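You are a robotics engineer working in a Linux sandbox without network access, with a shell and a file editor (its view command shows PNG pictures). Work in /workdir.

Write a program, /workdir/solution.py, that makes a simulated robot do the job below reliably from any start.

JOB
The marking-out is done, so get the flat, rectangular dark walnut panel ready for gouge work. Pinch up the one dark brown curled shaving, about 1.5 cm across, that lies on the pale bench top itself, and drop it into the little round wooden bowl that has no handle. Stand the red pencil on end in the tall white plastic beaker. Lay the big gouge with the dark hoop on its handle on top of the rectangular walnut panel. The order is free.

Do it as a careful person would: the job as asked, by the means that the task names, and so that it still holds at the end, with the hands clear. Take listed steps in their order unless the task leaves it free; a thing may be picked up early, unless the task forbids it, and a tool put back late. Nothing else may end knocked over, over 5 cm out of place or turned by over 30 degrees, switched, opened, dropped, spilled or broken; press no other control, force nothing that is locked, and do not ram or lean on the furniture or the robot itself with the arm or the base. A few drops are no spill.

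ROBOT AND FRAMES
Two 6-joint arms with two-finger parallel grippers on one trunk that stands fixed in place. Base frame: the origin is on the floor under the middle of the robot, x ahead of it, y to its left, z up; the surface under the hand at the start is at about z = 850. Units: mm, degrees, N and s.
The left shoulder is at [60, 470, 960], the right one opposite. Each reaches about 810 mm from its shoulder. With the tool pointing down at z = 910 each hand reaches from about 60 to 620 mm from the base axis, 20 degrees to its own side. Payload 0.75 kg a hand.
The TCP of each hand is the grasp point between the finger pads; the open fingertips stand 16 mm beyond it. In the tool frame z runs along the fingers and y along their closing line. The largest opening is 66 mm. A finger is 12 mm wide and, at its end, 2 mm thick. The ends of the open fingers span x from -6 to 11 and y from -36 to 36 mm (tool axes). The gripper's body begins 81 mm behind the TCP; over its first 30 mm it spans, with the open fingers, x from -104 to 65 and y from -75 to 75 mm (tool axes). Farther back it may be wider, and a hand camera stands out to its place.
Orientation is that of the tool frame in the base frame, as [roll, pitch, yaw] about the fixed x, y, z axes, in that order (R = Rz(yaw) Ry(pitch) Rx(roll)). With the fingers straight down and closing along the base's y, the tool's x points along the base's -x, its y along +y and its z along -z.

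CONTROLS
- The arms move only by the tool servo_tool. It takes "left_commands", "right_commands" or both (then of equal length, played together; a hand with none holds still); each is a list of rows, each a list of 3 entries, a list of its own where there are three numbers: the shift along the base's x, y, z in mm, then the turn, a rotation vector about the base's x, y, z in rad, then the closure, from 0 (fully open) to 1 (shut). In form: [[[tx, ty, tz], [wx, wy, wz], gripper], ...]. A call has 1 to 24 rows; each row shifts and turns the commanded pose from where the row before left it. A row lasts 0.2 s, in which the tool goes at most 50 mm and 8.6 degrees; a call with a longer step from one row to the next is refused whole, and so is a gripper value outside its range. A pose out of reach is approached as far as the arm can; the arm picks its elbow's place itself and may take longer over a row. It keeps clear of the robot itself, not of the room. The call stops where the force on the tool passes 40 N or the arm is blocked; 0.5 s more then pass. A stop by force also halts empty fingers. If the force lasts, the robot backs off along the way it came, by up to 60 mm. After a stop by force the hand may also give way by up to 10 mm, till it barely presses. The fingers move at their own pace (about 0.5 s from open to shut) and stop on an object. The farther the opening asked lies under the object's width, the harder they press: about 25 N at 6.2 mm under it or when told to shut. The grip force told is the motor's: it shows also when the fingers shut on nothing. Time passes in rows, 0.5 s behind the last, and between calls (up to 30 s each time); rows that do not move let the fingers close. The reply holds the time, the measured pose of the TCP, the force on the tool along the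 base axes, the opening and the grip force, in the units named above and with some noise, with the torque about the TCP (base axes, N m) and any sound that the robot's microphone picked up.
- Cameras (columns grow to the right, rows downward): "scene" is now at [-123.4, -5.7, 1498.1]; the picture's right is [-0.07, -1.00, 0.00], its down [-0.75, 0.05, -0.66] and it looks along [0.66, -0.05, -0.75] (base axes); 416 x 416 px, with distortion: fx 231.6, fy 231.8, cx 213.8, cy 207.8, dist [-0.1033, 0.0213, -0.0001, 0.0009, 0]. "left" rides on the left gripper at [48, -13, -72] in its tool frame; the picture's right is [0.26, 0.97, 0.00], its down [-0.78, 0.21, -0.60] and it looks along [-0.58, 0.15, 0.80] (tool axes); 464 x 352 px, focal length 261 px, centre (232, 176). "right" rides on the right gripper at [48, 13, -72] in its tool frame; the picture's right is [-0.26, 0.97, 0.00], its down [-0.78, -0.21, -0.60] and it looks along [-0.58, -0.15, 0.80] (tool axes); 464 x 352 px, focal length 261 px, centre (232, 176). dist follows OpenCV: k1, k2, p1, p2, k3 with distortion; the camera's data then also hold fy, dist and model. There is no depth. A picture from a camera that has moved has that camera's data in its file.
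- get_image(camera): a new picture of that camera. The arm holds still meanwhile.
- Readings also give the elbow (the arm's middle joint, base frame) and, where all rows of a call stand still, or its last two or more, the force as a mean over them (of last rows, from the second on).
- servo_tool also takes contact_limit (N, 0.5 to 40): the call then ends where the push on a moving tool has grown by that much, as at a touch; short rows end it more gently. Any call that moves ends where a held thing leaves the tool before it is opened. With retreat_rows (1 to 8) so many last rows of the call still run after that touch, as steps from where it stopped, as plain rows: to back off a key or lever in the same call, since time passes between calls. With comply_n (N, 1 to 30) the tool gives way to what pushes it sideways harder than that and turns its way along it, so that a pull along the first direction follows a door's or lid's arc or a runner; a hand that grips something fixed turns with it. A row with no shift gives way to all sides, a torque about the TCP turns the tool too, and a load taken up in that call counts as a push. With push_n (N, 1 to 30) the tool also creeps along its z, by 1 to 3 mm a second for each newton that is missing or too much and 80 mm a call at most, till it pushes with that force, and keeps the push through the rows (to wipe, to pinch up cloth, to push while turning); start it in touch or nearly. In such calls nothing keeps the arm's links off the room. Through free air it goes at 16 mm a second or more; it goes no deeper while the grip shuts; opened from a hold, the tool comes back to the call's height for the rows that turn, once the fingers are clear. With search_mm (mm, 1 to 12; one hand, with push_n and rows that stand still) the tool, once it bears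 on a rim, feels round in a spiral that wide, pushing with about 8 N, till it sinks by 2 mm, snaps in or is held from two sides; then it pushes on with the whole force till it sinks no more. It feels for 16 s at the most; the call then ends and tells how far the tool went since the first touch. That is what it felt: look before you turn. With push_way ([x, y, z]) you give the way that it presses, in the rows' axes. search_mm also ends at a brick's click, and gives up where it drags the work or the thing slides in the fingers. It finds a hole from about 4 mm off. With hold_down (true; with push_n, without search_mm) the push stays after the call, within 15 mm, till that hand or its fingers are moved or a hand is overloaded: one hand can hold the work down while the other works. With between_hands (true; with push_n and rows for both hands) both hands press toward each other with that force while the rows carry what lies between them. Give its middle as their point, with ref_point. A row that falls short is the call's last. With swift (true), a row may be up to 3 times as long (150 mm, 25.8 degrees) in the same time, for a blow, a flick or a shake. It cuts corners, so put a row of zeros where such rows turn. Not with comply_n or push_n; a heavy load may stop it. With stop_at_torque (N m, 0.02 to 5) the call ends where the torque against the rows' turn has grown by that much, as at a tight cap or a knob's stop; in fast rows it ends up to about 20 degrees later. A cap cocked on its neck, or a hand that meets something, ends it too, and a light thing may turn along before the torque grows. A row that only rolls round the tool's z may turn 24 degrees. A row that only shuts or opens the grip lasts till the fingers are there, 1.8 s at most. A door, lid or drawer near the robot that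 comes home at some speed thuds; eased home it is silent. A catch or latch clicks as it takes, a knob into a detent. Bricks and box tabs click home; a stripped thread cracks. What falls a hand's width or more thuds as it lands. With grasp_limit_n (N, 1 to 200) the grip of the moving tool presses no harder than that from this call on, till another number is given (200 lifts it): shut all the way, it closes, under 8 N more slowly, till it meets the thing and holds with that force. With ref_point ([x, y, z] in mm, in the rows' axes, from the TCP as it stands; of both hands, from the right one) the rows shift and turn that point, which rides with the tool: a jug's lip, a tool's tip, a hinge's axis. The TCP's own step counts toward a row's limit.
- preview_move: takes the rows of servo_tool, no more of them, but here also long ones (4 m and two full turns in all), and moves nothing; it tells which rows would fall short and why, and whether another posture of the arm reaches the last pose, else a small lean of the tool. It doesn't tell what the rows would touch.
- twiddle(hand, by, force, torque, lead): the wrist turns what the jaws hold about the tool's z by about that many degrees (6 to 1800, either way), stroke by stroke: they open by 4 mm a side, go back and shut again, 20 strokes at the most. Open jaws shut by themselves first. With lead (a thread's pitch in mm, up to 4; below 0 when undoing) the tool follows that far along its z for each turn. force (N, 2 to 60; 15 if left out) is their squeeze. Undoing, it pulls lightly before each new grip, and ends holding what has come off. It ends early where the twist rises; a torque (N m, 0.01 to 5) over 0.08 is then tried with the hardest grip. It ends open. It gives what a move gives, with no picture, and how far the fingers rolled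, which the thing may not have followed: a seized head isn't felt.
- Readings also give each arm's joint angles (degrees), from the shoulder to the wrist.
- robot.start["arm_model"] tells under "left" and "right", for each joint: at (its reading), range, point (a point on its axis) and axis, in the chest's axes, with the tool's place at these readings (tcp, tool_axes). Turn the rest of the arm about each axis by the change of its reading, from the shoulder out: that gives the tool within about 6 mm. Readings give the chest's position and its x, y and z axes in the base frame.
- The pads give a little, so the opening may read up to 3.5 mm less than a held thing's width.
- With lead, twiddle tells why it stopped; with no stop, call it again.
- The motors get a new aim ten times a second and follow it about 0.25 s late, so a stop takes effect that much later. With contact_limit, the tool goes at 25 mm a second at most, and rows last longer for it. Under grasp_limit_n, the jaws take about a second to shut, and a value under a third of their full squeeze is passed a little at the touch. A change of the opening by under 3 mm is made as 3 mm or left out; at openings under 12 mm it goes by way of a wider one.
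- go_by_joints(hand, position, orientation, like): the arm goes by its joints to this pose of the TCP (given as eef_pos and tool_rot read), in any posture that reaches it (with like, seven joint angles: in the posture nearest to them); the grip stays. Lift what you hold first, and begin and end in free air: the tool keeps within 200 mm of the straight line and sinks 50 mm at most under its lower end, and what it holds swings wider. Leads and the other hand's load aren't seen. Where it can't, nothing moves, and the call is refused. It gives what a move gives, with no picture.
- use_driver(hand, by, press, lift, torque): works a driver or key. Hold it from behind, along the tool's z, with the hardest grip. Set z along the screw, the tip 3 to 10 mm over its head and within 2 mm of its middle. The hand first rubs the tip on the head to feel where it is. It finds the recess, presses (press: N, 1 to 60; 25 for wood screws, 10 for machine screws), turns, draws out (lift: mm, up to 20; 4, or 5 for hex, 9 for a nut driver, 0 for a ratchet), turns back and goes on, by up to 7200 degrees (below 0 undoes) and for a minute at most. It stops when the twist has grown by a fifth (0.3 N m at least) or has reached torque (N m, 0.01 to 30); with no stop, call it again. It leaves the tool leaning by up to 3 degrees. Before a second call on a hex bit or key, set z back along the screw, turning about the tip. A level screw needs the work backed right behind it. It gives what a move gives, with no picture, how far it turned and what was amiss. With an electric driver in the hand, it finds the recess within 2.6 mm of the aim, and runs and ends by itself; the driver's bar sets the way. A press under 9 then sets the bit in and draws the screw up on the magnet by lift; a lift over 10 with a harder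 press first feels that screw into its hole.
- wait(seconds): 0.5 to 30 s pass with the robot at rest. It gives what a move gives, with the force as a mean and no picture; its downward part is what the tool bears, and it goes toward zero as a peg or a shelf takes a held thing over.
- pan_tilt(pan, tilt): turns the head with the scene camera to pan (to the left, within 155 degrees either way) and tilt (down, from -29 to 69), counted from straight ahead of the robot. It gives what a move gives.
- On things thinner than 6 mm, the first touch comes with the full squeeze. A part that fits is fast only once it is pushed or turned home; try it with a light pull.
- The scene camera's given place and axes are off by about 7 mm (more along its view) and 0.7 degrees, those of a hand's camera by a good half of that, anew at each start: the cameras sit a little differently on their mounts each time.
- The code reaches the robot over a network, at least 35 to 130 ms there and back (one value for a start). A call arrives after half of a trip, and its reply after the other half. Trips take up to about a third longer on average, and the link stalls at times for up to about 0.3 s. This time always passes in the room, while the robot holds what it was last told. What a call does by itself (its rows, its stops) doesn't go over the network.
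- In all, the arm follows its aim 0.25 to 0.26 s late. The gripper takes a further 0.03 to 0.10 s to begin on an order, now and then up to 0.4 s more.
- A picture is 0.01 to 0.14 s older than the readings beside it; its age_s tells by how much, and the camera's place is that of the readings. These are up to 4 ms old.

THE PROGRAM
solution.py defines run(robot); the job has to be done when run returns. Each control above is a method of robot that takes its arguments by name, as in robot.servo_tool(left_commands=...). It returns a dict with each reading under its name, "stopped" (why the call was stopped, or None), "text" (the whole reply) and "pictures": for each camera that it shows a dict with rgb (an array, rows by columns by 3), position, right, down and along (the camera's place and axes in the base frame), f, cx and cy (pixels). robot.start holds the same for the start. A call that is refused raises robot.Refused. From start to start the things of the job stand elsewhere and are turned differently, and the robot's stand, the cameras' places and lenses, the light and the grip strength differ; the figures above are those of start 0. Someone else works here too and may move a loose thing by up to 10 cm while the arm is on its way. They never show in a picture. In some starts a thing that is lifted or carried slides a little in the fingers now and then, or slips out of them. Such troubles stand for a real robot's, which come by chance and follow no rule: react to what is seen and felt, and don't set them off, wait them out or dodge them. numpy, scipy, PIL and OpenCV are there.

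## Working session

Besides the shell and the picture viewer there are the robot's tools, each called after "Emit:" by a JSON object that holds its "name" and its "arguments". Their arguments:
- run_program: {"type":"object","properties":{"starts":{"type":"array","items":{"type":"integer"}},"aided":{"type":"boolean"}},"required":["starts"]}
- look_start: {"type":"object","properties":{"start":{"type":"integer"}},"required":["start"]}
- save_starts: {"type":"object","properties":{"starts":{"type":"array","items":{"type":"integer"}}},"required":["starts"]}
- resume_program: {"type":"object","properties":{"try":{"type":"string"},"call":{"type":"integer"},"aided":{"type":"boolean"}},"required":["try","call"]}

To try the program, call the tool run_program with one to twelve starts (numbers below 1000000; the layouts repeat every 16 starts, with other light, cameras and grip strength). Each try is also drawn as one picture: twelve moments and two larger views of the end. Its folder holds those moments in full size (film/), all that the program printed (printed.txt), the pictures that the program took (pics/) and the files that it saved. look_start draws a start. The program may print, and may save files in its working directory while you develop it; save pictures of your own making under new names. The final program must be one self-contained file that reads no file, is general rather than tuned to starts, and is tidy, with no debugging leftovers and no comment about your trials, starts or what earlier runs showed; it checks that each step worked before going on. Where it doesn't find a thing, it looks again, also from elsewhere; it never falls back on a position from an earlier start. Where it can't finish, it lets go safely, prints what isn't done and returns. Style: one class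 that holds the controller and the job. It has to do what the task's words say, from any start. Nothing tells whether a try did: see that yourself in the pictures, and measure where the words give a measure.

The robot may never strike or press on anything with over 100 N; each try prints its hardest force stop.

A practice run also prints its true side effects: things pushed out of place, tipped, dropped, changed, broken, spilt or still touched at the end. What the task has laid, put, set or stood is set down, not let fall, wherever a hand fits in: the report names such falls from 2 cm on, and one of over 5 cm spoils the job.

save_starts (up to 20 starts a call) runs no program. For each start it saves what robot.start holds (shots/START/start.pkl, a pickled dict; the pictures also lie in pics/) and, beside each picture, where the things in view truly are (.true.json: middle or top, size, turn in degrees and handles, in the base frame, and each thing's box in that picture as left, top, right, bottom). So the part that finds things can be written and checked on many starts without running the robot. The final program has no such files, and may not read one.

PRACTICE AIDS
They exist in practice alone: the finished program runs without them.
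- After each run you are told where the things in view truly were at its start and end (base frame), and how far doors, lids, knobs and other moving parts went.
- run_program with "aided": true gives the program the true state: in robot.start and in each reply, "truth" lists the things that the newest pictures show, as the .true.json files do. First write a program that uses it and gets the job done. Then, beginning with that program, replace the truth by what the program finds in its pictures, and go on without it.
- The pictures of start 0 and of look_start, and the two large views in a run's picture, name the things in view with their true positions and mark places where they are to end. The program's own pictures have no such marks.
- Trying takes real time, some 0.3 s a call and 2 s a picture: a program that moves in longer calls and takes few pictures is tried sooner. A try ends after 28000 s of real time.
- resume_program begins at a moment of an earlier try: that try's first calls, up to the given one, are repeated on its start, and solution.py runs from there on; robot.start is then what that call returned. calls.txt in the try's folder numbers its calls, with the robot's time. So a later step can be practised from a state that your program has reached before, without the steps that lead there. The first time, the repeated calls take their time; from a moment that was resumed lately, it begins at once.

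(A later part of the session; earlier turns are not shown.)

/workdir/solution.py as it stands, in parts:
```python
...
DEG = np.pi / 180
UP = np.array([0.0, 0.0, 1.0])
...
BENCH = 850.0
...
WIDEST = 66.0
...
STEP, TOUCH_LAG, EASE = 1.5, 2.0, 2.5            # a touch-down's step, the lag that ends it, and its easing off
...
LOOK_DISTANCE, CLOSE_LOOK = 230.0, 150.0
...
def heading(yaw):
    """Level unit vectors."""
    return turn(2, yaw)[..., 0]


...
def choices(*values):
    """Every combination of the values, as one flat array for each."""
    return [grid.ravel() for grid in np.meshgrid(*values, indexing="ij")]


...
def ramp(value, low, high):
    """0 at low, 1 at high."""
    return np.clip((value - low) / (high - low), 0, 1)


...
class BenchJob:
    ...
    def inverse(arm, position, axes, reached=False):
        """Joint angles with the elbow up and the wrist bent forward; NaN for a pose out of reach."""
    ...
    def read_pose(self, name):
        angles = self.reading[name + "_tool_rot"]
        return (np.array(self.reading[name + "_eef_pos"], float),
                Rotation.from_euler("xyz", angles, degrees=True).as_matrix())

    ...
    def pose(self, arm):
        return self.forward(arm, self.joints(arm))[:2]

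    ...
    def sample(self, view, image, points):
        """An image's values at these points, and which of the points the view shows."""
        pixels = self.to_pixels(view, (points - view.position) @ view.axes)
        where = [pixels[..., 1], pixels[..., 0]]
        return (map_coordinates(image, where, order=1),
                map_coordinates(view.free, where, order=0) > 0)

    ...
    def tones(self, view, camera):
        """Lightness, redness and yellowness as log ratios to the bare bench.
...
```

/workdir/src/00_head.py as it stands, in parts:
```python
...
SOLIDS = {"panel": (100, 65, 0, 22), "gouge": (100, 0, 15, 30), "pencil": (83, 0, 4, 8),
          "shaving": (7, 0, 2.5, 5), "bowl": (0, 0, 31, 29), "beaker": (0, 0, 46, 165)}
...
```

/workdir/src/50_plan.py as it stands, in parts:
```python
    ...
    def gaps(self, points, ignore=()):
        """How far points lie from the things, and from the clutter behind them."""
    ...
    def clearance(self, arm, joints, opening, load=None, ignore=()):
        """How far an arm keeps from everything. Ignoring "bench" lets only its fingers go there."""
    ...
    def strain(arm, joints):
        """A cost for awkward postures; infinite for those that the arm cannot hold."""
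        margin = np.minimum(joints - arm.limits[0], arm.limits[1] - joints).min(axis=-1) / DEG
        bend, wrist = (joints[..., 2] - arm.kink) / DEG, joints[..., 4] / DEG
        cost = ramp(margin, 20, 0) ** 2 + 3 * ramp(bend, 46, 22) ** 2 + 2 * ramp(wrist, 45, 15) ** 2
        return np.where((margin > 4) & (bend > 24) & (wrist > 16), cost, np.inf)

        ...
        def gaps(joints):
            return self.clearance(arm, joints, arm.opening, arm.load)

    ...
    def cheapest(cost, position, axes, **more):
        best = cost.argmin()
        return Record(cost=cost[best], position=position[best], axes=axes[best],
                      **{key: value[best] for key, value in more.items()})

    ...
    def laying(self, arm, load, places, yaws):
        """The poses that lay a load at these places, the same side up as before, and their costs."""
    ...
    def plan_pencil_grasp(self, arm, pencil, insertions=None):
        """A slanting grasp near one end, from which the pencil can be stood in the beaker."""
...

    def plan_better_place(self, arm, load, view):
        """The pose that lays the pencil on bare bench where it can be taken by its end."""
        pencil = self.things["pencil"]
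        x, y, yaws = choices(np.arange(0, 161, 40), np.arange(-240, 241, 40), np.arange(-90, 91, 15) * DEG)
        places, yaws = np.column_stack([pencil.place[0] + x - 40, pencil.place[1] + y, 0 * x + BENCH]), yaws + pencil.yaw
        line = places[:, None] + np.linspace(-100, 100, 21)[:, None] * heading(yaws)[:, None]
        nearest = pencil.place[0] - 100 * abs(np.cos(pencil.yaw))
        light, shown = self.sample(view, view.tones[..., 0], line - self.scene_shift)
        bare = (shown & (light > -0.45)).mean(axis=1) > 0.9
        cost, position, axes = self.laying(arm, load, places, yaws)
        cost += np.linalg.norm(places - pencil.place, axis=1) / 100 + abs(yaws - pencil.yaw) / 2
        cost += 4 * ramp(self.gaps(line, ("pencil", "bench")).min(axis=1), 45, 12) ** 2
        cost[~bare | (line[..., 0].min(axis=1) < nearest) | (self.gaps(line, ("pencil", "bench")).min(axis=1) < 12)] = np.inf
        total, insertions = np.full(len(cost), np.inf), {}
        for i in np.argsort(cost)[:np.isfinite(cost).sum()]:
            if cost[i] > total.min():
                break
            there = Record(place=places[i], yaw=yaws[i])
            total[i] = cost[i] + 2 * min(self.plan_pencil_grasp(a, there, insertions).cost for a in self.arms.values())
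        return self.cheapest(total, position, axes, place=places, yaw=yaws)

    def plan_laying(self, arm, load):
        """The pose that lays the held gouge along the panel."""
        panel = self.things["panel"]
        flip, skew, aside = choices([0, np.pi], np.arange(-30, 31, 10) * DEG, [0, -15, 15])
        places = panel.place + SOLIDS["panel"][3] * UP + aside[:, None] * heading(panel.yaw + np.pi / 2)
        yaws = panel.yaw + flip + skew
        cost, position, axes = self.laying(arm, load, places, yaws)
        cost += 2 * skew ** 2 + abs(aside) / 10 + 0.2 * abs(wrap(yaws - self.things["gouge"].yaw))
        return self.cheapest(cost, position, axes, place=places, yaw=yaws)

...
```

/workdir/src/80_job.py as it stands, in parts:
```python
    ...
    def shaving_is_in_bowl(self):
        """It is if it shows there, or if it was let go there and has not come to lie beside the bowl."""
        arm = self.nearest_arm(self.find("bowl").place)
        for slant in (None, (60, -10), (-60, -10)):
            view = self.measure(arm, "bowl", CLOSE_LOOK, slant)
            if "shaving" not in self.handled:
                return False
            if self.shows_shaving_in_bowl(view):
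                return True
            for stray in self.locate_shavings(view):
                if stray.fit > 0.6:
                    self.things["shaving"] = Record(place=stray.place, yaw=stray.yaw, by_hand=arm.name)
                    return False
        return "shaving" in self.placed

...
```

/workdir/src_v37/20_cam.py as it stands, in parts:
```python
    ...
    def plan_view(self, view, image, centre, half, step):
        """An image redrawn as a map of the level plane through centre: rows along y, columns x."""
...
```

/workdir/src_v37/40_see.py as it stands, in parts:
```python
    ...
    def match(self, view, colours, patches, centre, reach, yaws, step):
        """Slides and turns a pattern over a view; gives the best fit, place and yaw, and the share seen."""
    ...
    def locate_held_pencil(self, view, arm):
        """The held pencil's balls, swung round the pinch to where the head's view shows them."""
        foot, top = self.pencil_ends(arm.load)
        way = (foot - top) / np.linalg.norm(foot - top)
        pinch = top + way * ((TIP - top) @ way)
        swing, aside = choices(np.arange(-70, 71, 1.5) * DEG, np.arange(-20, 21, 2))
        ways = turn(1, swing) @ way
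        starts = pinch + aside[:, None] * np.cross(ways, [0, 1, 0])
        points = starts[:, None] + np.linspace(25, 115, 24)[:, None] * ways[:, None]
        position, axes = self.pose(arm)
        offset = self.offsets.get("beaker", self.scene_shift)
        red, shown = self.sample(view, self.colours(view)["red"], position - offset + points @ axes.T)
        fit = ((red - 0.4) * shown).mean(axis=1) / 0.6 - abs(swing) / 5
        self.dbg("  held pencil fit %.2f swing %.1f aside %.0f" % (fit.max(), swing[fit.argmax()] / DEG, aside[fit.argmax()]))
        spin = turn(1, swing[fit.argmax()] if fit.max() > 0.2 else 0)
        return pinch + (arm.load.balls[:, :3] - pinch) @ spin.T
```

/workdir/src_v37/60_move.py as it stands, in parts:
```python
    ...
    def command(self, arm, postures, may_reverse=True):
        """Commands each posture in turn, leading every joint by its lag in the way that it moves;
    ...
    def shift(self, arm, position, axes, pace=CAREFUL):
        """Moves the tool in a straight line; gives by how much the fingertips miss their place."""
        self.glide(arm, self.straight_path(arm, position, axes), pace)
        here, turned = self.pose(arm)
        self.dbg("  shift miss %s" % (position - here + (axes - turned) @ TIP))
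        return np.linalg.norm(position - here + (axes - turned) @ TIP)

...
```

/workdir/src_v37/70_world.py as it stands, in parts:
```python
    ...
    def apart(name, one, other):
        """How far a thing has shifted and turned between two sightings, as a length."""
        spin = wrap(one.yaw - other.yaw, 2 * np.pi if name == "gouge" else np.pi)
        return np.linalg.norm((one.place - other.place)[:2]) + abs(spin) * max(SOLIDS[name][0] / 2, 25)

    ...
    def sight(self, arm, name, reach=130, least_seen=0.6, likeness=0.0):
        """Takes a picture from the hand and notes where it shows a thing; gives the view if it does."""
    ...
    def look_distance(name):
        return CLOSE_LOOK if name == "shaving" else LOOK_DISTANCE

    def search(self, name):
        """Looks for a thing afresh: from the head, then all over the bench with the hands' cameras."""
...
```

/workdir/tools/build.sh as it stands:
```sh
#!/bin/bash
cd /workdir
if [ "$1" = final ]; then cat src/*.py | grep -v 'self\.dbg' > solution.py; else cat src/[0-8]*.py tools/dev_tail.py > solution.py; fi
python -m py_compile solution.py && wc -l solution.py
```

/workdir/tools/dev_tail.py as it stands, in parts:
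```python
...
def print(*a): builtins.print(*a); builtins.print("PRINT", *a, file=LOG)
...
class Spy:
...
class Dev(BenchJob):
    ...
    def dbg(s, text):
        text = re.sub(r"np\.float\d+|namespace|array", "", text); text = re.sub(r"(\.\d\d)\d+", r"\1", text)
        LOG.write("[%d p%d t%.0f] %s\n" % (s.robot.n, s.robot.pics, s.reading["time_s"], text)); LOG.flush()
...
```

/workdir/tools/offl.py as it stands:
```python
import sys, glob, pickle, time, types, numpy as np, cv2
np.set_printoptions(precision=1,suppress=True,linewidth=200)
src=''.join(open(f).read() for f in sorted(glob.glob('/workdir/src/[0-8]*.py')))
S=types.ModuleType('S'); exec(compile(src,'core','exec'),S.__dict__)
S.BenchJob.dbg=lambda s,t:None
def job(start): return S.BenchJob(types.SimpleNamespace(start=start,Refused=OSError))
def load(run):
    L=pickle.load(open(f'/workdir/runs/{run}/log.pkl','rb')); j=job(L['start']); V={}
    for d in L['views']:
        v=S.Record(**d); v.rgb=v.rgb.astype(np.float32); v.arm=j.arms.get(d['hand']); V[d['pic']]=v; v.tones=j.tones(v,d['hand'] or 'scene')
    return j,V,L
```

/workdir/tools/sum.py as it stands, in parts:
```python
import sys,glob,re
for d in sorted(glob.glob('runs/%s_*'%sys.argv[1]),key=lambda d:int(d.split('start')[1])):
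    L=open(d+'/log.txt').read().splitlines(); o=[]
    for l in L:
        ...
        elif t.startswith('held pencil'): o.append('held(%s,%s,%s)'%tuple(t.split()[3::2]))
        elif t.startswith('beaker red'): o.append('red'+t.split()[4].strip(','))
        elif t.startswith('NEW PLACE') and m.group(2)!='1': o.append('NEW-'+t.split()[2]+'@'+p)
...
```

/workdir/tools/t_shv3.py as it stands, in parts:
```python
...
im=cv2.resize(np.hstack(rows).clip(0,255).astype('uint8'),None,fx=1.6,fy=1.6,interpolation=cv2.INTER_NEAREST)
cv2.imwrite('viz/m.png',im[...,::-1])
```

```bash
cd /workdir; python tools/sum.py 039 | cut -c1-330; cat > tools/chk.py <<'E'
import sys,re; sys.path.insert(0,'tools')
from offl import *
tiles=[]
for d in sorted(glob.glob('runs/%s_*'%sys.argv[1]),key=lambda d:int(d.split('start')[1])):
    j,V,L=load(d[5:]); T=open(d+'/log.txt').read(); col=[]
    for key,name in (('streak','bowl'),('beaker red','beaker')):
        m=re.findall(r'\[\d+ p(\d+) t\d+\]\s+'+key,T)
        if not m: col.append(np.zeros((200,200,3),np.uint8)); continue
        v=V[int(m[-1])]; c=v.things[name]['place']+S.SOLIDS[name][3]*S.UP
        v.free[:]=1; img=j.plan_view(v,v.rgb,c,40 if name=='bowl' else 62,0.4 if name=='bowl' else 0.62)[0]
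        col.append(cv2.resize(np.uint8(np.clip(img*(1.5 if name=='bowl' else 1),0,255)),(200,200))[...,::-1].copy())
    t=np.vstack(col); cv2.putText(t,d.split('start')[1],(3,14),0,0.5,(0,160,0),2); tiles.append(t)
while len(tiles)%6: tiles.append(tiles[0]*0)
cv2.imwrite('viz/m.png',np.vstack([np.hstack(tiles[i:i+6]) for i in range(0,len(tiles),6)]))
E
python tools/chk.py 039
```

```text
039_start223 |shav0 c0.2 <(left hand): the held thing left the tool> |shav1 c0.2 w3.9z-0.3 |shav2 s1.22 |penc0 red0 NEW-pencil@p31 c0.5 w6.0z0.1 c2.2 w6.1z2.2 held(0.91,0.5,2) |penc1 red226 |goug0 c3.5 w28.1z1.4 |goug1 |shav0 s1.31 |penc0 red195 |goug0 <All done.> <calls 249 >
039_start224 |shav0 c0.2 w3.9z0.9 |shav1 s3.24 |penc0 red0 c0.1 w5.9z0.1 c2.2 w6.6z2.2 held(0.99,2.0,2) |penc1 red191 |goug0 c0.8 NEW-bowl@p34 c1.0 w28.1z0.6 |goug1 NEW-gouge@p41 NEW-bowl@p41 <All done.> <calls 202 >
039_start225 |shav0 c0.0 w3.2z-0.3 |shav1 s2.76 |penc0 red0 c0.0 w5.9z1.2 c2.2 w6.2z3. held(1.00,0.5,-2) |penc1 red212 |goug0 c1.4 w28.1z-0.2 |goug1 <All done.> <calls 199 >
039_start226 |shav0 c0.0 w3.2z-0.7 |shav1 s0.30 s1.24 |penc0 red0 c4.9 w0.0z10.1 <the pencil is not in the fingers> NEW-pencil@p27 |penc1 red0 c0.3 w5.9z-1.7 c2.2 w6.7z-0.2 held(1.00,0.5,0) |penc2 red193 |goug0 c1.0 w27.4z-0.4 |goug1 |shav0 s0.02 s1.01 |penc0 red175 |goug0 <All done.> <calls 251 >
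039_start227 |shav0 c0.4 w3.9z-1.2 |shav1 s1.05 |penc0 red0 c3.4 NEW-beaker@p25 c3.4 w6.5z3.3 held(1.00,0.5,-20) held(0.97,-4.0,-20) held(0.97,0.5,-20) |penc1 red263 |goug0 c4.4 c6.5 w27.8z1.3 |goug1 NEW-gouge@p47 <All done.> <calls 180 >
039_start228 |shav0 c1.9pa w4.6z-0.4 |shav1 s4.18 |penc0 red0 c2.2 w6.5z1.2 held(1.00,0.5,2) |penc1 red177 |goug0 c2.2 w27.8z0.7 |goug1 NEW-gouge@p35 <All done.> <calls 160 >
039_start229 |shav0 c0.0 w4.0z-0.2 |shav1 s2.96 |penc0 red0 c2.7 w6.4z1.9 held(1.00,0.5,4) |penc1 red204 |goug0 NEW-bowl@p30 c1.8 w28.0z6.2 |goug1 NEW-bowl@p36 <All done.> <calls 166 >
039_start230 |shav0 c2.1 w4.0z-0.3 |shav1 s2.45 |penc0 red0 c4.1 w6.8z2.1 held(1.00,0.5,4) |penc1 red205 |goug0 c2.5pa w28.0z1.3 |goug1 <All done.> <calls 160 >
039_start231 |shav0 c0.2 w3.9z-1. |shav1 s3.97 |penc0 red0 c3.6pa w6.5z1.3 held(1.00,0.5,-4) |penc1 red230 |goug0 c2.4 w28.1z-0.3 |goug1 <All done.> <calls 159 >
039_start232 |shav0 c0.4 w3.8z0.2 |shav1 s3.97 |penc0 red0 NEW-beaker@p23 c2.2 w6.2z1.8 held(0.98,-5.5,20) held(1.00,-1.0,18) held(1.00,-1.0,18) |penc1 red203 |goug0 c1.7 w28.1z1.5 |goug1 <All done.> <calls 166 >
039_start233 |shav0 c0.4 w3.7z0. |shav1 s0.11 s0.81 |penc0 red0 c0.0 NOT-pencil@p27 c0.1pa w6.1z-0.4 c2.2 w5.3z6.6 held(1.00,0.5,-4) |penc1 red201 |goug0 c3.6pa w28.2z7.5 |goug1 <All done.> <calls 208 >
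039_start234 |shav0 c0.4pa w3.5z-0.6 |shav1 s3.79 |penc0 red0 c3.3go w6.8z2.5 held(1.00,0.5,-2) |penc1 red168 |goug0 c1.6 w28.0z1.3 |goug1 <All done.> <calls 161 >
```

View /workdir/viz/m.png

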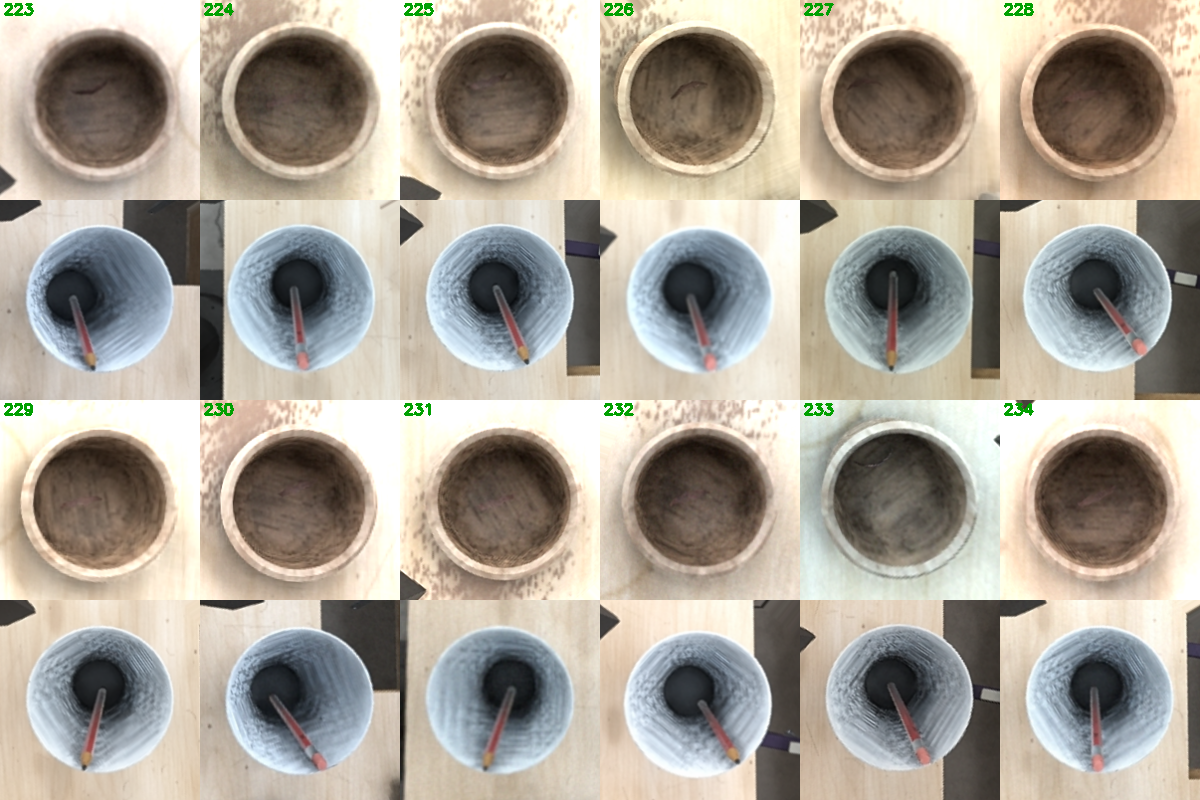

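```bash
cd /workdir; f(){ grep -v '  head' runs/039_start$1/log.txt | awk -v p="$2" '$0~p{f=1} f' | cut -c1-$4 | head -$3; }; echo 226; f 226 'grasp cost 4.9' 14 130; echo 229; f 229 'grasp cost 1.8' 12 130; echo 233;  f 233 'grasp cost 2.2' 12 130; f 233 'grasp cost 3.6' 12 130; echo 223; f 223 'grasp cost 0.2' 16 330 | tail -5
```

```text
226
[70 p24 t141]   grasp cost 4.9 near []
[74 p26 t151]   hand pencil (fit=(0.31), place=([ 323., -115.,  850.]), yaw=(1.79), seen=(0.34))
[76 p26 t157]   shift miss [-0.4  2.9 12.3]
[77 p26 t159]   shift miss [ 2.1 -1.2  0.8]
[78 p26 t159]   step 4.5 at 4.5 F [12.3, 28.2, -2.0] xy [-2.1  1.2]
[79 p26 t160]   step 3.0 at 4.4 F [6.8, 18.0, -2.5] xy [-2.   1.1]
[80 p26 t161]   step 1.5 at 4.3 F [9.1, 22.2, -1.3] xy [-1.7  1.6]
[81 p26 t162]   step 0.0 at 3.2 F [6.2, 15.5, -2.4] xy [-1.5  1.3]
[82 p26 t162]   step -1.5 at 3.3 F [5.9, 14.6, -1.7] xy [-1.5  1.2]
[83 p26 t163]   eased 1.0 F [-2.7, -4.1, -7.4] xy [-2.6 -0.7]
[84 p26 t165]   gripped pencil width 0.0 force 24.3 off [-1.3  0.6 10.1] F [6.1, 15.3, -1.2]
PRINT A step failed: the pencil is not in the fingers
[87 p26 t169]   shift miss [-0.1 -0.8  2.3]
[93 p27 t180]   NEW PLACE pencil
229
[114 p30 t221]   grasp cost 1.8 near []
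[119 p32 t239]   hand gouge (fit=(0.62), place=([541. ,  47.5, 850. ]), yaw=(4.68), seen=(0.73))
[121 p32 t244]   shift miss [ 2.  -1.7  1.9]
[122 p32 t246]   shift miss [-2.8  0.8 -2.5]
[123 p32 t248]   shift miss [1.5 0.5 8. ]
[124 p32 t249]   shift miss [1.3 0.9 1. ]
[125 p32 t250]   step 4.5 at 5.2 F [10.1, -7.7, -1.7] xy [-0.9 -0.2]
[126 p32 t251]   step 3.0 at 5.4 F [10.7, -7.1, -1.2] xy [-0.6 -0.3]
[127 p32 t252]   step 1.5 at 5.8 F [11.2, -7.4, -0.3] xy [-0.2 -0.6]
[128 p32 t252]   step 0.0 at 6.1 F [11.8, -10.2, 1.3] xy [ 0.4 -1. ]
[129 p32 t253]   step -1.5 at 6.0 F [14.7, -10.0, 1.2] xy [ 0.7 -1.2]
[130 p32 t254]   step -3.0 at 5.6 F [13.4, -9.3, 2.0] xy [ 0.9 -1.3]
233
[114 p33 t207]   grasp cost 2.2 near []
[117 p35 t211]   hand pencil (fit=(0.39), place=([ 306., -187.,  850.]), yaw=(1.72), seen=(0.43))
[119 p35 t217]   shift miss [ 0.7 -0.5  5.6]
[120 p35 t218]   shift miss [-0.4  0.4 -1.9]
[121 p35 t219]   step 4.5 at 6.9 F [6.5, 16.7, -0.9] xy [ 0.6 -0. ]
[122 p35 t220]   step 3.0 at 6.6 F [5.9, 13.9, -0.3] xy [0.8 0.3]
[123 p35 t221]   step 1.5 at 6.3 F [5.9, 13.8, 1.1] xy [0.9 0.6]
[124 p35 t222]   step 0.0 at 6.1 F [4.9, 10.9, 1.2] xy [1.  0.8]
[125 p35 t223]   step -1.5 at 5.1 F [6.3, 13.3, 0.3] xy [0.9 0.4]
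[126 p35 t223]   step -3.0 at 5.0 F [3.3, 6.8, 0.7] xy [0.9 0.4]
[127 p35 t224]   eased 1.1 F [1.9, 3.7, -6.2] xy [ 0.1 -1.2]
[128 p35 t226]   gripped pencil width 5.3 force 21.2 off [ 0.3 -1.3  6.6] F [2.9, 4.2, -0.4]
[159 p41 t278]   grasp cost 3.6 near ['panel']
[164 p43 t296]   hand gouge (fit=(0.56), place=([530.5, -90.5, 850. ]), yaw=(4.72), seen=(0.83))
[166 p43 t301]   shift miss [-0.1 -1.1 -0.1]
[167 p43 t304]   shift miss [-0.8 -1.5 -3.4]
[168 p43 t305]   shift miss [1.4 1.4 6.4]
[169 p43 t307]   shift miss [-0.2  0.8 -2.5]
[170 p43 t308]   step 4.5 at 6.0 F [18.2, 12.2, 0.8] xy [ 1.4 -0.9]
[171 p43 t308]   step 3.0 at 5.9 F [9.4, 6.3, -0.1] xy [ 1.5 -0.9]
[172 p43 t309]   step 1.5 at 6.1 F [10.8, 7.0, 1.3] xy [ 1.7 -0.6]
[173 p43 t310]   step 0.0 at 5.8 F [11.3, 8.1, 1.4] xy [ 2.  -0.6]
[174 p43 t311]   step -1.5 at 5.8 F [3.1, 2.8, -0.2] xy [ 1.8 -0.6]
[175 p43 t312]   step -3.0 at 5.8 F [6.1, 3.8, 1.2] xy [ 1.8 -0.6]
223
   STOP {'left_eef_pos': [331.1, 311.4, 867.4], 'left_wrist_force': [1.1, -2.3, 3.5], 'left_mean force': [-0.33, 0.54, 4.18], 'left_width': 2.6, 'left_finger_force': 33.6, 'right_eef_pos': [281.4, -500.4, 1156.5], 'right_wrist_force': [0.2, 0.6, 2.1], 'right_mean force': [0.96, 0.21, 0.16], 'right_width': 66.0, 'right_finger_for
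PRINT A step failed: stopped in row 3 (left hand): the held thing left the tool; the commanded pose is now the measured one
[39 p13 t69]   shift miss [-5.4  4.  -7.3]
[45 p14 t78] == put_shaving_in_bowl 1
[47 p15 t84]   hand bowl (fit=(0.71), place=([441., 296., 850.]), yaw=(0.0), seen=(0.93))
```

```bash
cd /workdir; for s in 227 232; do echo $s; grep 'beaker\|held' runs/039_start$s/log.txt | cut -c1-130; done; python - <<'E'
import sys; sys.path.insert(0,'tools')
from offl import *
for s in (227,232):
    j,V,L=load('039_start%d'%s); last=None
    for k,v in V.items():
        o=str(({n:x[:2].round().tolist() for n,x in v.offsets.items()},v.shift[:2].round()))
        if o!=last: print(s,k,o)
        last=o
E
```

```text
227
[4 p1 t4]   head beaker (fit=(0.44), place=([ 415., -237.,  850.]), yaw=(0.0), seen=(1.0))
[4 p1 t4]   NEW PLACE beaker
[24 p11 t45]   head beaker (fit=(0.45), place=([ 415., -237.,  850.]), yaw=(0.0), seen=(1.0))
[31 p14 t61]   head beaker (fit=(0.45), place=([ 415., -237.,  850.]), yaw=(0.0), seen=(1.0))
[55 p17 t103] == stand_pencil_in_beaker 0
[66 p22 t129]   hand beaker (fit=(0.68), place=([ 401., -228.,  850.]), yaw=(0.0), seen=(1.0))
[66 p22 t129]   beaker red [0, 0, 0, 0, 0]
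[69 p24 t133]   head beaker (fit=(0.34), place=([ 410. , -235.5,  850. ]), yaw=(0.0), seen=(1.0))
[74 p25 t152]   head beaker (fit=(0.42), place=([ 416., -237.,  850.]), yaw=(0.0), seen=(1.0))
[74 p25 t152]   NEW PLACE beaker
[77 p27 t155]   head beaker (fit=(0.42), place=([ 416., -237.,  850.]), yaw=(0.0), seen=(1.0))
[95 p29 t190]   held pencil fit 1.00 swing 0.5 aside -20
[96 p30 t190]   head beaker (fit=(0.45), place=([ 412., -236.,  850.]), yaw=(0.0), seen=(1.0))
[99 p31 t197]   hand beaker (fit=(0.39), place=([ 401., -229.,  850.]), yaw=(0.0), seen=(0.79))
[102 p32 t205]   held pencil fit 0.97 swing -4.0 aside -20
[104 p33 t207]   held pencil fit 0.97 swing 0.5 aside -20
[105 p34 t207]   head beaker (fit=(0.45), place=([ 413., -236.,  850.]), yaw=(0.0), seen=(1.0))
[122 p34 t230] == stand_pencil_in_beaker 1
[124 p35 t235]   hand beaker (fit=(0.65), place=([ 400., -229.,  850.]), yaw=(0.0), seen=(1.0))
[124 p35 t235]   beaker red [360, 305, 263, 180, 120]
[129 p38 t245]   head beaker (fit=(0.21), place=([ 421., -239.,  850.]), yaw=(0.0), seen=(1.0))
[134 p39 t265]   head beaker (fit=(0.43), place=([ 416., -238.,  850.]), yaw=(0.0), seen=(1.0))
[139 p42 t273]   head beaker (fit=(0.43), place=([ 416., -238.,  850.]), yaw=(0.0), seen=(1.0))
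[180 p47 t337]   head beaker (fit=(0.44), place=([ 416., -238.,  850.]), yaw=(0.0), seen=(1.0))
232
[4 p1 t4]   head beaker (fit=(0.38), place=([ 434., -222.,  850.]), yaw=(0.0), seen=(1.0))
[4 p1 t4]   NEW PLACE beaker
[26 p12 t49]   head beaker (fit=(0.37), place=([ 433., -221.,  850.]), yaw=(0.0), seen=(1.0))
[28 p13 t56]   head beaker (fit=(0.38), place=([ 434., -222.,  850.]), yaw=(0.0), seen=(1.0))
[51 p16 t96] == stand_pencil_in_beaker 0
[62 p21 t121]   hand beaker (fit=(0.71), place=([ 429., -222.,  850.]), yaw=(0.0), seen=(1.0))
[62 p21 t121]   beaker red [0, 0, 0, 0, 0]
[65 p23 t125]   head beaker (fit=(0.49), place=([ 411. , -312.5,  850. ]), yaw=(0.0), seen=(0.86))
[65 p23 t125]   NEW PLACE beaker
[69 p24 t139]   head beaker (fit=(0.34), place=([ 422. , -317.5,  850. ]), yaw=(0.0), seen=(1.0))
[86 p26 t171]   held pencil fit 0.98 swing -5.5 aside 20
[88 p27 t173]   held pencil fit 1.00 swing -1.0 aside 18
[89 p28 t173]   head beaker (fit=(0.34), place=([ 416. , -315.5,  850. ]), yaw=(0.0), seen=(1.0))
[92 p29 t179]   hand beaker (fit=(0.31), place=([ 416.5, -317. ,  850. ]), yaw=(0.0), seen=(0.72))
[95 p30 t187]   held pencil fit 1.00 swing -1.0 aside 18
[96 p31 t187]   head beaker (fit=(0.39), place=([ 417. , -315.5,  850. ]), yaw=(0.0), seen=(1.0))
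[111 p31 t208] == stand_pencil_in_beaker 1
[114 p32 t214]   hand beaker (fit=(0.66), place=([ 416.5, -315. ,  850. ]), yaw=(0.0), seen=(1.0))
[114 p32 t214]   beaker red [269, 233, 203, 140, 79]
[122 p35 t236]   head beaker (fit=(0.25), place=([ 421. , -320.5,  850. ]), yaw=(0.0), seen=(1.0))
[128 p36 t257]   head beaker (fit=(0.26), place=([ 421. , -320.5,  850. ]), yaw=(0.0), seen=(1.0))
[166 p41 t308]   head beaker (fit=(0.27), place=([ 421. , -320.5,  850. ]), yaw=(0.0), seen=(1.0))
227 1 ({}, array([0., 0.]))
227 7 ({}, array([12., 38.]))
227 13 ({}, array([-6., -6.]))
227 14 ({}, array([-6., -5.]))
227 15 ({'panel': [-6.0, -5.0]}, array([-6., -5.]))
227 25 ({'panel': [-6.0, -5.0], 'pencil': [-14.0, 4.0]}, array([-10.,  -0.]))
227 26 ({'panel': [-6.0, -5.0], 'pencil': [-14.0, 4.0], 'bowl': [-19.0, -10.0]}, array([-14.,  -5.]))
227 28 ({'panel': [-6.0, -6.0], 'pencil': [-14.0, 4.0], 'bowl': [-19.0, -10.0]}, array([-14.,  -6.]))
227 35 ({'panel': [-6.0, -6.0], 'pencil': [-14.0, 4.0], 'bowl': [-19.0, -10.0], 'beaker': [-12.0, 7.0]}, array([-13.,  -1.]))
227 39 ({'panel': [-25.0, -5.0], 'pencil': [-14.0, 4.0], 'bowl': [-19.0, -10.0], 'beaker': [-12.0, 7.0], 'gouge': [-18.0, 12.0]}, array([-18.,   4.]))
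227 40 ({'panel': [-25.0, -5.0], 'pencil': [-14.0, 4.0], 'bowl': [-19.0, -10.0], 'beaker': [-16.0, 9.0], 'gouge': [-18.0, 12.0]}, array([-18.,   4.]))
232 1 ({}, array([0., 0.]))
232 7 ({}, array([-1., 18.]))
232 13 ({'bowl': [-1.0, 18.0]}, array([-1., 18.]))
232 24 ({'bowl': [-1.0, 18.0], 'pencil': [3.0, 1.0]}, array([ 1., 10.]))
232 25 ({'bowl': [-2.0, 18.0], 'pencil': [3.0, 1.0]}, array([ 0., 10.]))
232 32 ({'bowl': [-2.0, 18.0], 'pencil': [3.0, 1.0], 'beaker': [-0.0, -2.0]}, array([-0.,  1.]))
232 36 ({'bowl': [-2.0, 17.0], 'pencil': [3.0, 1.0], 'beaker': [-0.0, -2.0], 'panel': [10.0, 10.0], 'gouge': [12.0, 20.0]}, array([ 3., 10.]))
232 37 ({'bowl': [-2.0, 17.0], 'pencil': [3.0, 1.0], 'beaker': [-4.0, 6.0], 'panel': [6.0, 9.0], 'gouge': [12.0, 20.0]}, array([3., 9.]))
```

```bash
cd /workdir; sed -i 's/np.arange(-70, 71, 1.5) \* DEG, np.arange(-20, 21, 2))/np.arange(-70, 71, 1.5) * DEG, np.arange(-30, 31, 2))/' src/40_see.py; tools/build.sh final; awk 'length>115{print FILENAME":"FNR": "length": "$0}' src/*.py | grep -v 'self.dbg'; python -m pyflakes solution.py 2>&1 | head; python - <<'E'
import ast,re
s=open('/workdir/solution.py').read(); t=ast.parse(s)
names=[n.id for a in t.body if isinstance(a,ast.Assign) for x in a.targets for n in ast.walk(x) if isinstance(n,ast.Name)]
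names+=[n.name for n in ast.walk(t) if isinstance(n,ast.FunctionDef)]
print('unused',[n for n in names if len(re.findall(r'\b%s\b'%n,s))<2])
for f in ast.walk(t):
    if isinstance(f,ast.FunctionDef):
        st={n.id for n in ast.walk(f) if isinstance(n,ast.Name) and isinstance(n.ctx,ast.Store)}|{a.arg for a in f.args.args}
        ld={n.id for n in ast.walk(f) if isinstance(n,ast.Name) and isinstance(n.ctx,ast.Load)}
        u=st-ld-{'_','self'}
        if u: print(f.name,u)
        if isinstance(f,ast.FunctionDef) and f.args.args and f.args.args[0].arg=='self' and 'self' not in ld: print('no self',f.name)
E
```

```text
1444 solution.py
src/50_plan.py:233: 121:         places, yaws = np.column_stack([pencil.place[0] + x - 40, pencil.place[1] + y, 0 * x + BENCH]), yaws + pencil.yaw
src/50_plan.py:241: 125:         cost[~bare | (line[..., 0].min(axis=1) < nearest) | (self.gaps(line, ("pencil", "bench")).min(axis=1) < 12)] = np.inf
src/50_plan.py:247: 119:             total[i] = cost[i] + 2 * min(self.plan_pencil_grasp(a, there, insertions).cost for a in self.arms.values())
src/60_move.py:107: 116:                 self.command(arm, [self.inverse(arm, position + (levels[-1] + EASE) * UP, axes)], may_reverse=False)
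src/70_world.py:86: 116:         target = spots[np.argmax(np.minimum(self.gaps(spots), 110) - 0.15 * np.linalg.norm(spots - target, axis=1))]
src/70_world.py:119: 117:         rounds = [(LOOK_DISTANCE, 0, 0.6), (self.look_distance(name), 60, 0.6), (self.look_distance(name), -60, 0.3)]
src/80_job.py:46: 117:         if not self.sight(arm, name, 20, least_seen=0.25) or self.apart(name, self.things[name], planned[name]) > 14:
src/80_job.py:96: 117:         if np.isfinite(self.strain(arm, path)).all() and self.clearance(arm, path, arm.opening, arm.load).min() > 12:
python3.13: No module named pyflakes
unused ['__init__']
```

```bash
cd /workdir; python - <<'E'
import glob,re
n=0
for d in sorted(glob.glob('runs/0[123]*_start*')):
    try: L=open(d+'/log.txt').read().splitlines()
    except OSError: continue
    g=None
    for i,l in enumerate(L):
        m=re.match(r'\[(\d+) p\d+ t(\d+)\]\s+gripped (\w+) width ([\d.]+)',l)
        if m: g=(int(m.group(1)),int(m.group(2)),m.group(3),m.group(4)); n+=1
        if 'left the tool' in l and g:
            side='left' if '(left' in l else 'right'
            z=re.search(r"'%s_eef_pos': \[[^\]]*, ([\d.]+)\]"%side,L[i-1]); t=None
            for k in L[i+1:]:
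                m=re.match(r'\[(\d+) p\d+ t(\d+)\]',k)
                if m: t=(int(m.group(1))-g[0],int(m.group(2))-g[1]); break
            print(d[5:],g[2],g[3],'z',z and z.group(1),'row',re.search(r'row (\d+)',l).group(1),t,end=' | ')
print(n)
E
```

```text
013_start4 gouge 28.1 z 899.2 row 9 (2, 4) | 015_start6 shaving 3.4 z 966.6 row 21 (9, 25) | 017_start14 pencil 6.7 z 951.4 row 9 (8, 19) | 017_start14 gouge 28.2 z 910.2 row 12 (4, 8) | 017_start14 gouge 28.5 z 922.6 row 11 (4, 7) | 017_start20 shaving 3.1 z 881.2 row 5 (3, 5) | 017_start20 pencil 6.2 z 925.0 row 1 (9, 19) | 018_start100 gouge 28.1 z 898.5 row 9 (3, 7) | 018_start100 gouge 28.1 z 928.8 row 13 (10, 18) | 018_start97 shaving 3.1 z 883.1 row 4 (3, 5) | 018_start98 pencil 6.3 z 975.6 row 7 (10, 17) | 018_start98 gouge 27.2 z 925.4 row 14 (10, 19) | 023_start203 pencil 6.7 z 912.1 row 10 (9, 18) | 024_start214 gouge 28.1 z 933.9 row 12 (10, 18) | 024_start220 pencil 6.2 z 977.6 row 6 (12, 26) | 037_start214 gouge 25.7 z 929.6 row 7 (4, 6) | 037_start214 gouge 25.4 z 906.9 row 6 (4, 6) | 038_start1 gouge 26.0 z 919.6 row 10 (5, 10) | 038_start14 gouge 28.2 z 929.3 row 8 (10, 20) | 038_start14 gouge 27.5 z 933.9 row 8 (9, 15) | 038_start14 gouge 27.8 z 939.9 row 10 (9, 18) | 038_start4 gouge 27.5 z 923.4 row 12 (9, 15) | 337
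```

```bash
cd /workdir; python - <<'E'
def sub(p,a,b):
    s=open(p).read(); assert s.count(a)==1,(p,a,s.count(a)); open(p,'w').write(s.replace(a,b))
p='src/50_plan.py'
s=open(p).read(); a=s.index('    def plan_better_place'); b=s.index('    def plan_laying')
s=s[:a]+'''    def plan_better_place(self, arm, load, view):
        """The pose that lays the pencil on bare bench where it can be taken by its end."""
        pencil = self.things["pencil"]
        x, y, spin = choices(np.arange(-40, 121, 40), np.arange(-240, 241, 40), np.arange(-90, 91, 15) * DEG)
        places = np.column_stack([pencil.place[0] + x, pencil.place[1] + y, np.full(len(x), BENCH)])
        yaws = pencil.yaw + spin
        line = places[:, None] + np.linspace(-100, 100, 21)[:, None] * heading(yaws)[:, None]
        light, shown = self.sample(view, view.tones[..., 0], line - self.scene_shift)
        bare = (shown & (light > -0.45)).mean(axis=1) > 0.9
        nearer_edge = line[..., 0].min(axis=1) < pencil.place[0] - 100 * abs(np.cos(pencil.yaw))
        room = self.gaps(line, ("pencil", "bench")).min(axis=1)
        cost, position, axes = self.laying(arm, load, places, yaws)
        cost += np.hypot(x, y) / 100 + abs(spin) / 2 + 4 * ramp(room, 45, 12) ** 2
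        cost[~bare | nearer_edge | (room < 12)] = np.inf
        total, insertions = np.full(len(cost), np.inf), {}
        for i in np.argsort(cost)[:np.isfinite(cost).sum()]:
            if cost[i] > total.min():
                break
            there = Record(place=places[i], yaw=yaws[i])
            grasps = [self.plan_pencil_grasp(each, there, insertions) for each in self.arms.values()]
            total[i] = cost[i] + 2 * min(grasp.cost for grasp in grasps)
        return self.cheapest(total, position, axes, place=places, yaw=yaws)

'''+s[b:]
open(p,'w').write(s)
sub('src/60_move.py','''                self.command(arm, [self.inverse(arm, position + (levels[-1] + EASE) * UP, axes)], may_reverse=False)
''','''                eased = self.inverse(arm, position + (levels[-1] + EASE) * UP, axes)
                self.command(arm, [eased], may_reverse=False)
''')
sub('src/60_move.py','''                return True
        return False
''','''                return
''')
sub('src/70_world.py','''        target = spots[np.argmax(np.minimum(self.gaps(spots), 110) - 0.15 * np.linalg.norm(spots - target, axis=1))]
''','''        merit = np.minimum(self.gaps(spots), 110) - 0.15 * np.linalg.norm(spots - target, axis=1)
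        target = spots[merit.argmax()]
''')
sub('src/70_world.py','''        rounds = [(LOOK_DISTANCE, 0, 0.6), (self.look_distance(name), 60, 0.6), (self.look_distance(name), -60, 0.3)]
''','''        near = self.look_distance(name)
        rounds = [(LOOK_DISTANCE, 0, 0.6), (near, 60, 0.6), (near, -60, 0.3)]
''')
sub('src/80_job.py','''        if not self.sight(arm, name, 20, least_seen=0.25) or self.apart(name, self.things[name], planned[name]) > 14:
''','''        seen = self.sight(arm, name, 20, least_seen=0.25)
        if not seen or self.apart(name, self.things[name], planned[name]) > 14:
''')
sub('src/80_job.py','''        if np.isfinite(self.strain(arm, path)).all() and self.clearance(arm, path, arm.opening, arm.load).min() > 12:
''','''        within_reach = np.isfinite(self.strain(arm, path)).all()
        if within_reach and self.clearance(arm, path, arm.opening, arm.load).min() > 12:
''')
E
tail -c 200 src/60_move.py | cat -A | tail -3; tail -c 100 src/70_world.py | cat -A | tail -2; echo >> src/70_world.py
cat > tools/exp_slip.py <<'E'

class Slippy(Dev):
    quota = {"shaving": 2, "pencil": 3, "gouge": 2}; left = None
    def pick(s, arm, name, plan):
        s.left = None
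        if s.quota[name] > 0: s.left = s.rng.uniform(15, 230)
        super().pick(arm, name, plan)
    def touch_down(s, arm, *a, **k):
        if arm.load: s.left = None
        super().touch_down(arm, *a, **k)
    def send(s, arm, rows, **o):
        if arm.load and s.left is not None:
            gone = np.cumsum([np.linalg.norm(r[0]) for r in rows])
            if gone[-1] > s.left:
                k = int(np.argmax(gone > s.left)) + 1; s.left = None; s.quota[arm.load.name] -= 1
                op = 1 - (arm.opening + 9) / WIDEST; rows = rows[:k + 2][:22]
                cmd = [[list(a), list(b), arm.closure if i < k - 1 else op] for i, (a, b) in enumerate(rows)] + [[[0, 0, 0], [0, 0, 0], op]]
                s.robot.servo_tool(**{arm.name + "_commands": cmd})
                arm.closure = 1; s.reading = s.robot.servo_tool(**{arm.name + "_commands": [[[0, 0, 0], [0, 0, 0], 1]] * 3})
                arm.opening = s.reading[arm.name + "_width"]; arm.command = s.read_pose(arm.name)
                s.dbg("RES slip %s at %s" % (arm.load.name, s.pose(arm)[0]))
                raise RuntimeError("SLIP")
            s.left -= gone[-1]
        super().send(arm, rows, **o)
def run(robot):
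    job = Slippy(Spy(robot)); job.rng = np.random.default_rng(int(abs(robot.start["left_eef_pos"][0] * 10)) + SEED)
    try: job.run()
    except Exception: print(traceback.format_exc())
    pickle.dump(dict(views=job.saved, start=robot.start, calls=job.robot.calls), open("log.pkl", "wb"))
SEED = 0
E
python tools/t_plan.py | grep M | cut -c1-140 | head -3; cat src/[0-8]*.py tools/dev_tail.py tools/exp_slip.py > solution.py; python -m py_compile solution.py
```

```text
    self.dbg("  eased %.1f F %s xy %s" % (self.pose(arm)[0][2] - position[2] - levels[-1], self.reading[arm.name + "_wrist_force"], (self.pose(arm)[0]-position)[:2].round(1)))$
                return$
$
   self.search(name)$
        raise RuntimeError("the %s hand cannot see the %s" % (arm.name, name))$
 0 | Gl 0.8 | drop 1.9 | P inf | Mr 0.1 -> 5.7 [285. -53.] 75 -> [365. -53.] 135 P 2.2 0.5s
 1 | Gr 1.4 | drop 1.9 | P inf | Mr 0.0 -> 5.6 [274. -10.] 67 -> [274. -10.] 97 P 2.7 0.3s
 9 | Gr 3.1 | drop 1.9 | P 6.0 a25 gp 57 ins [  62.   62. -103.] gap 4 | Mr 0.0 -> 5.0 [278. -82.] -113 -> [278. -82.] -83 P 2.4 0.4s
```

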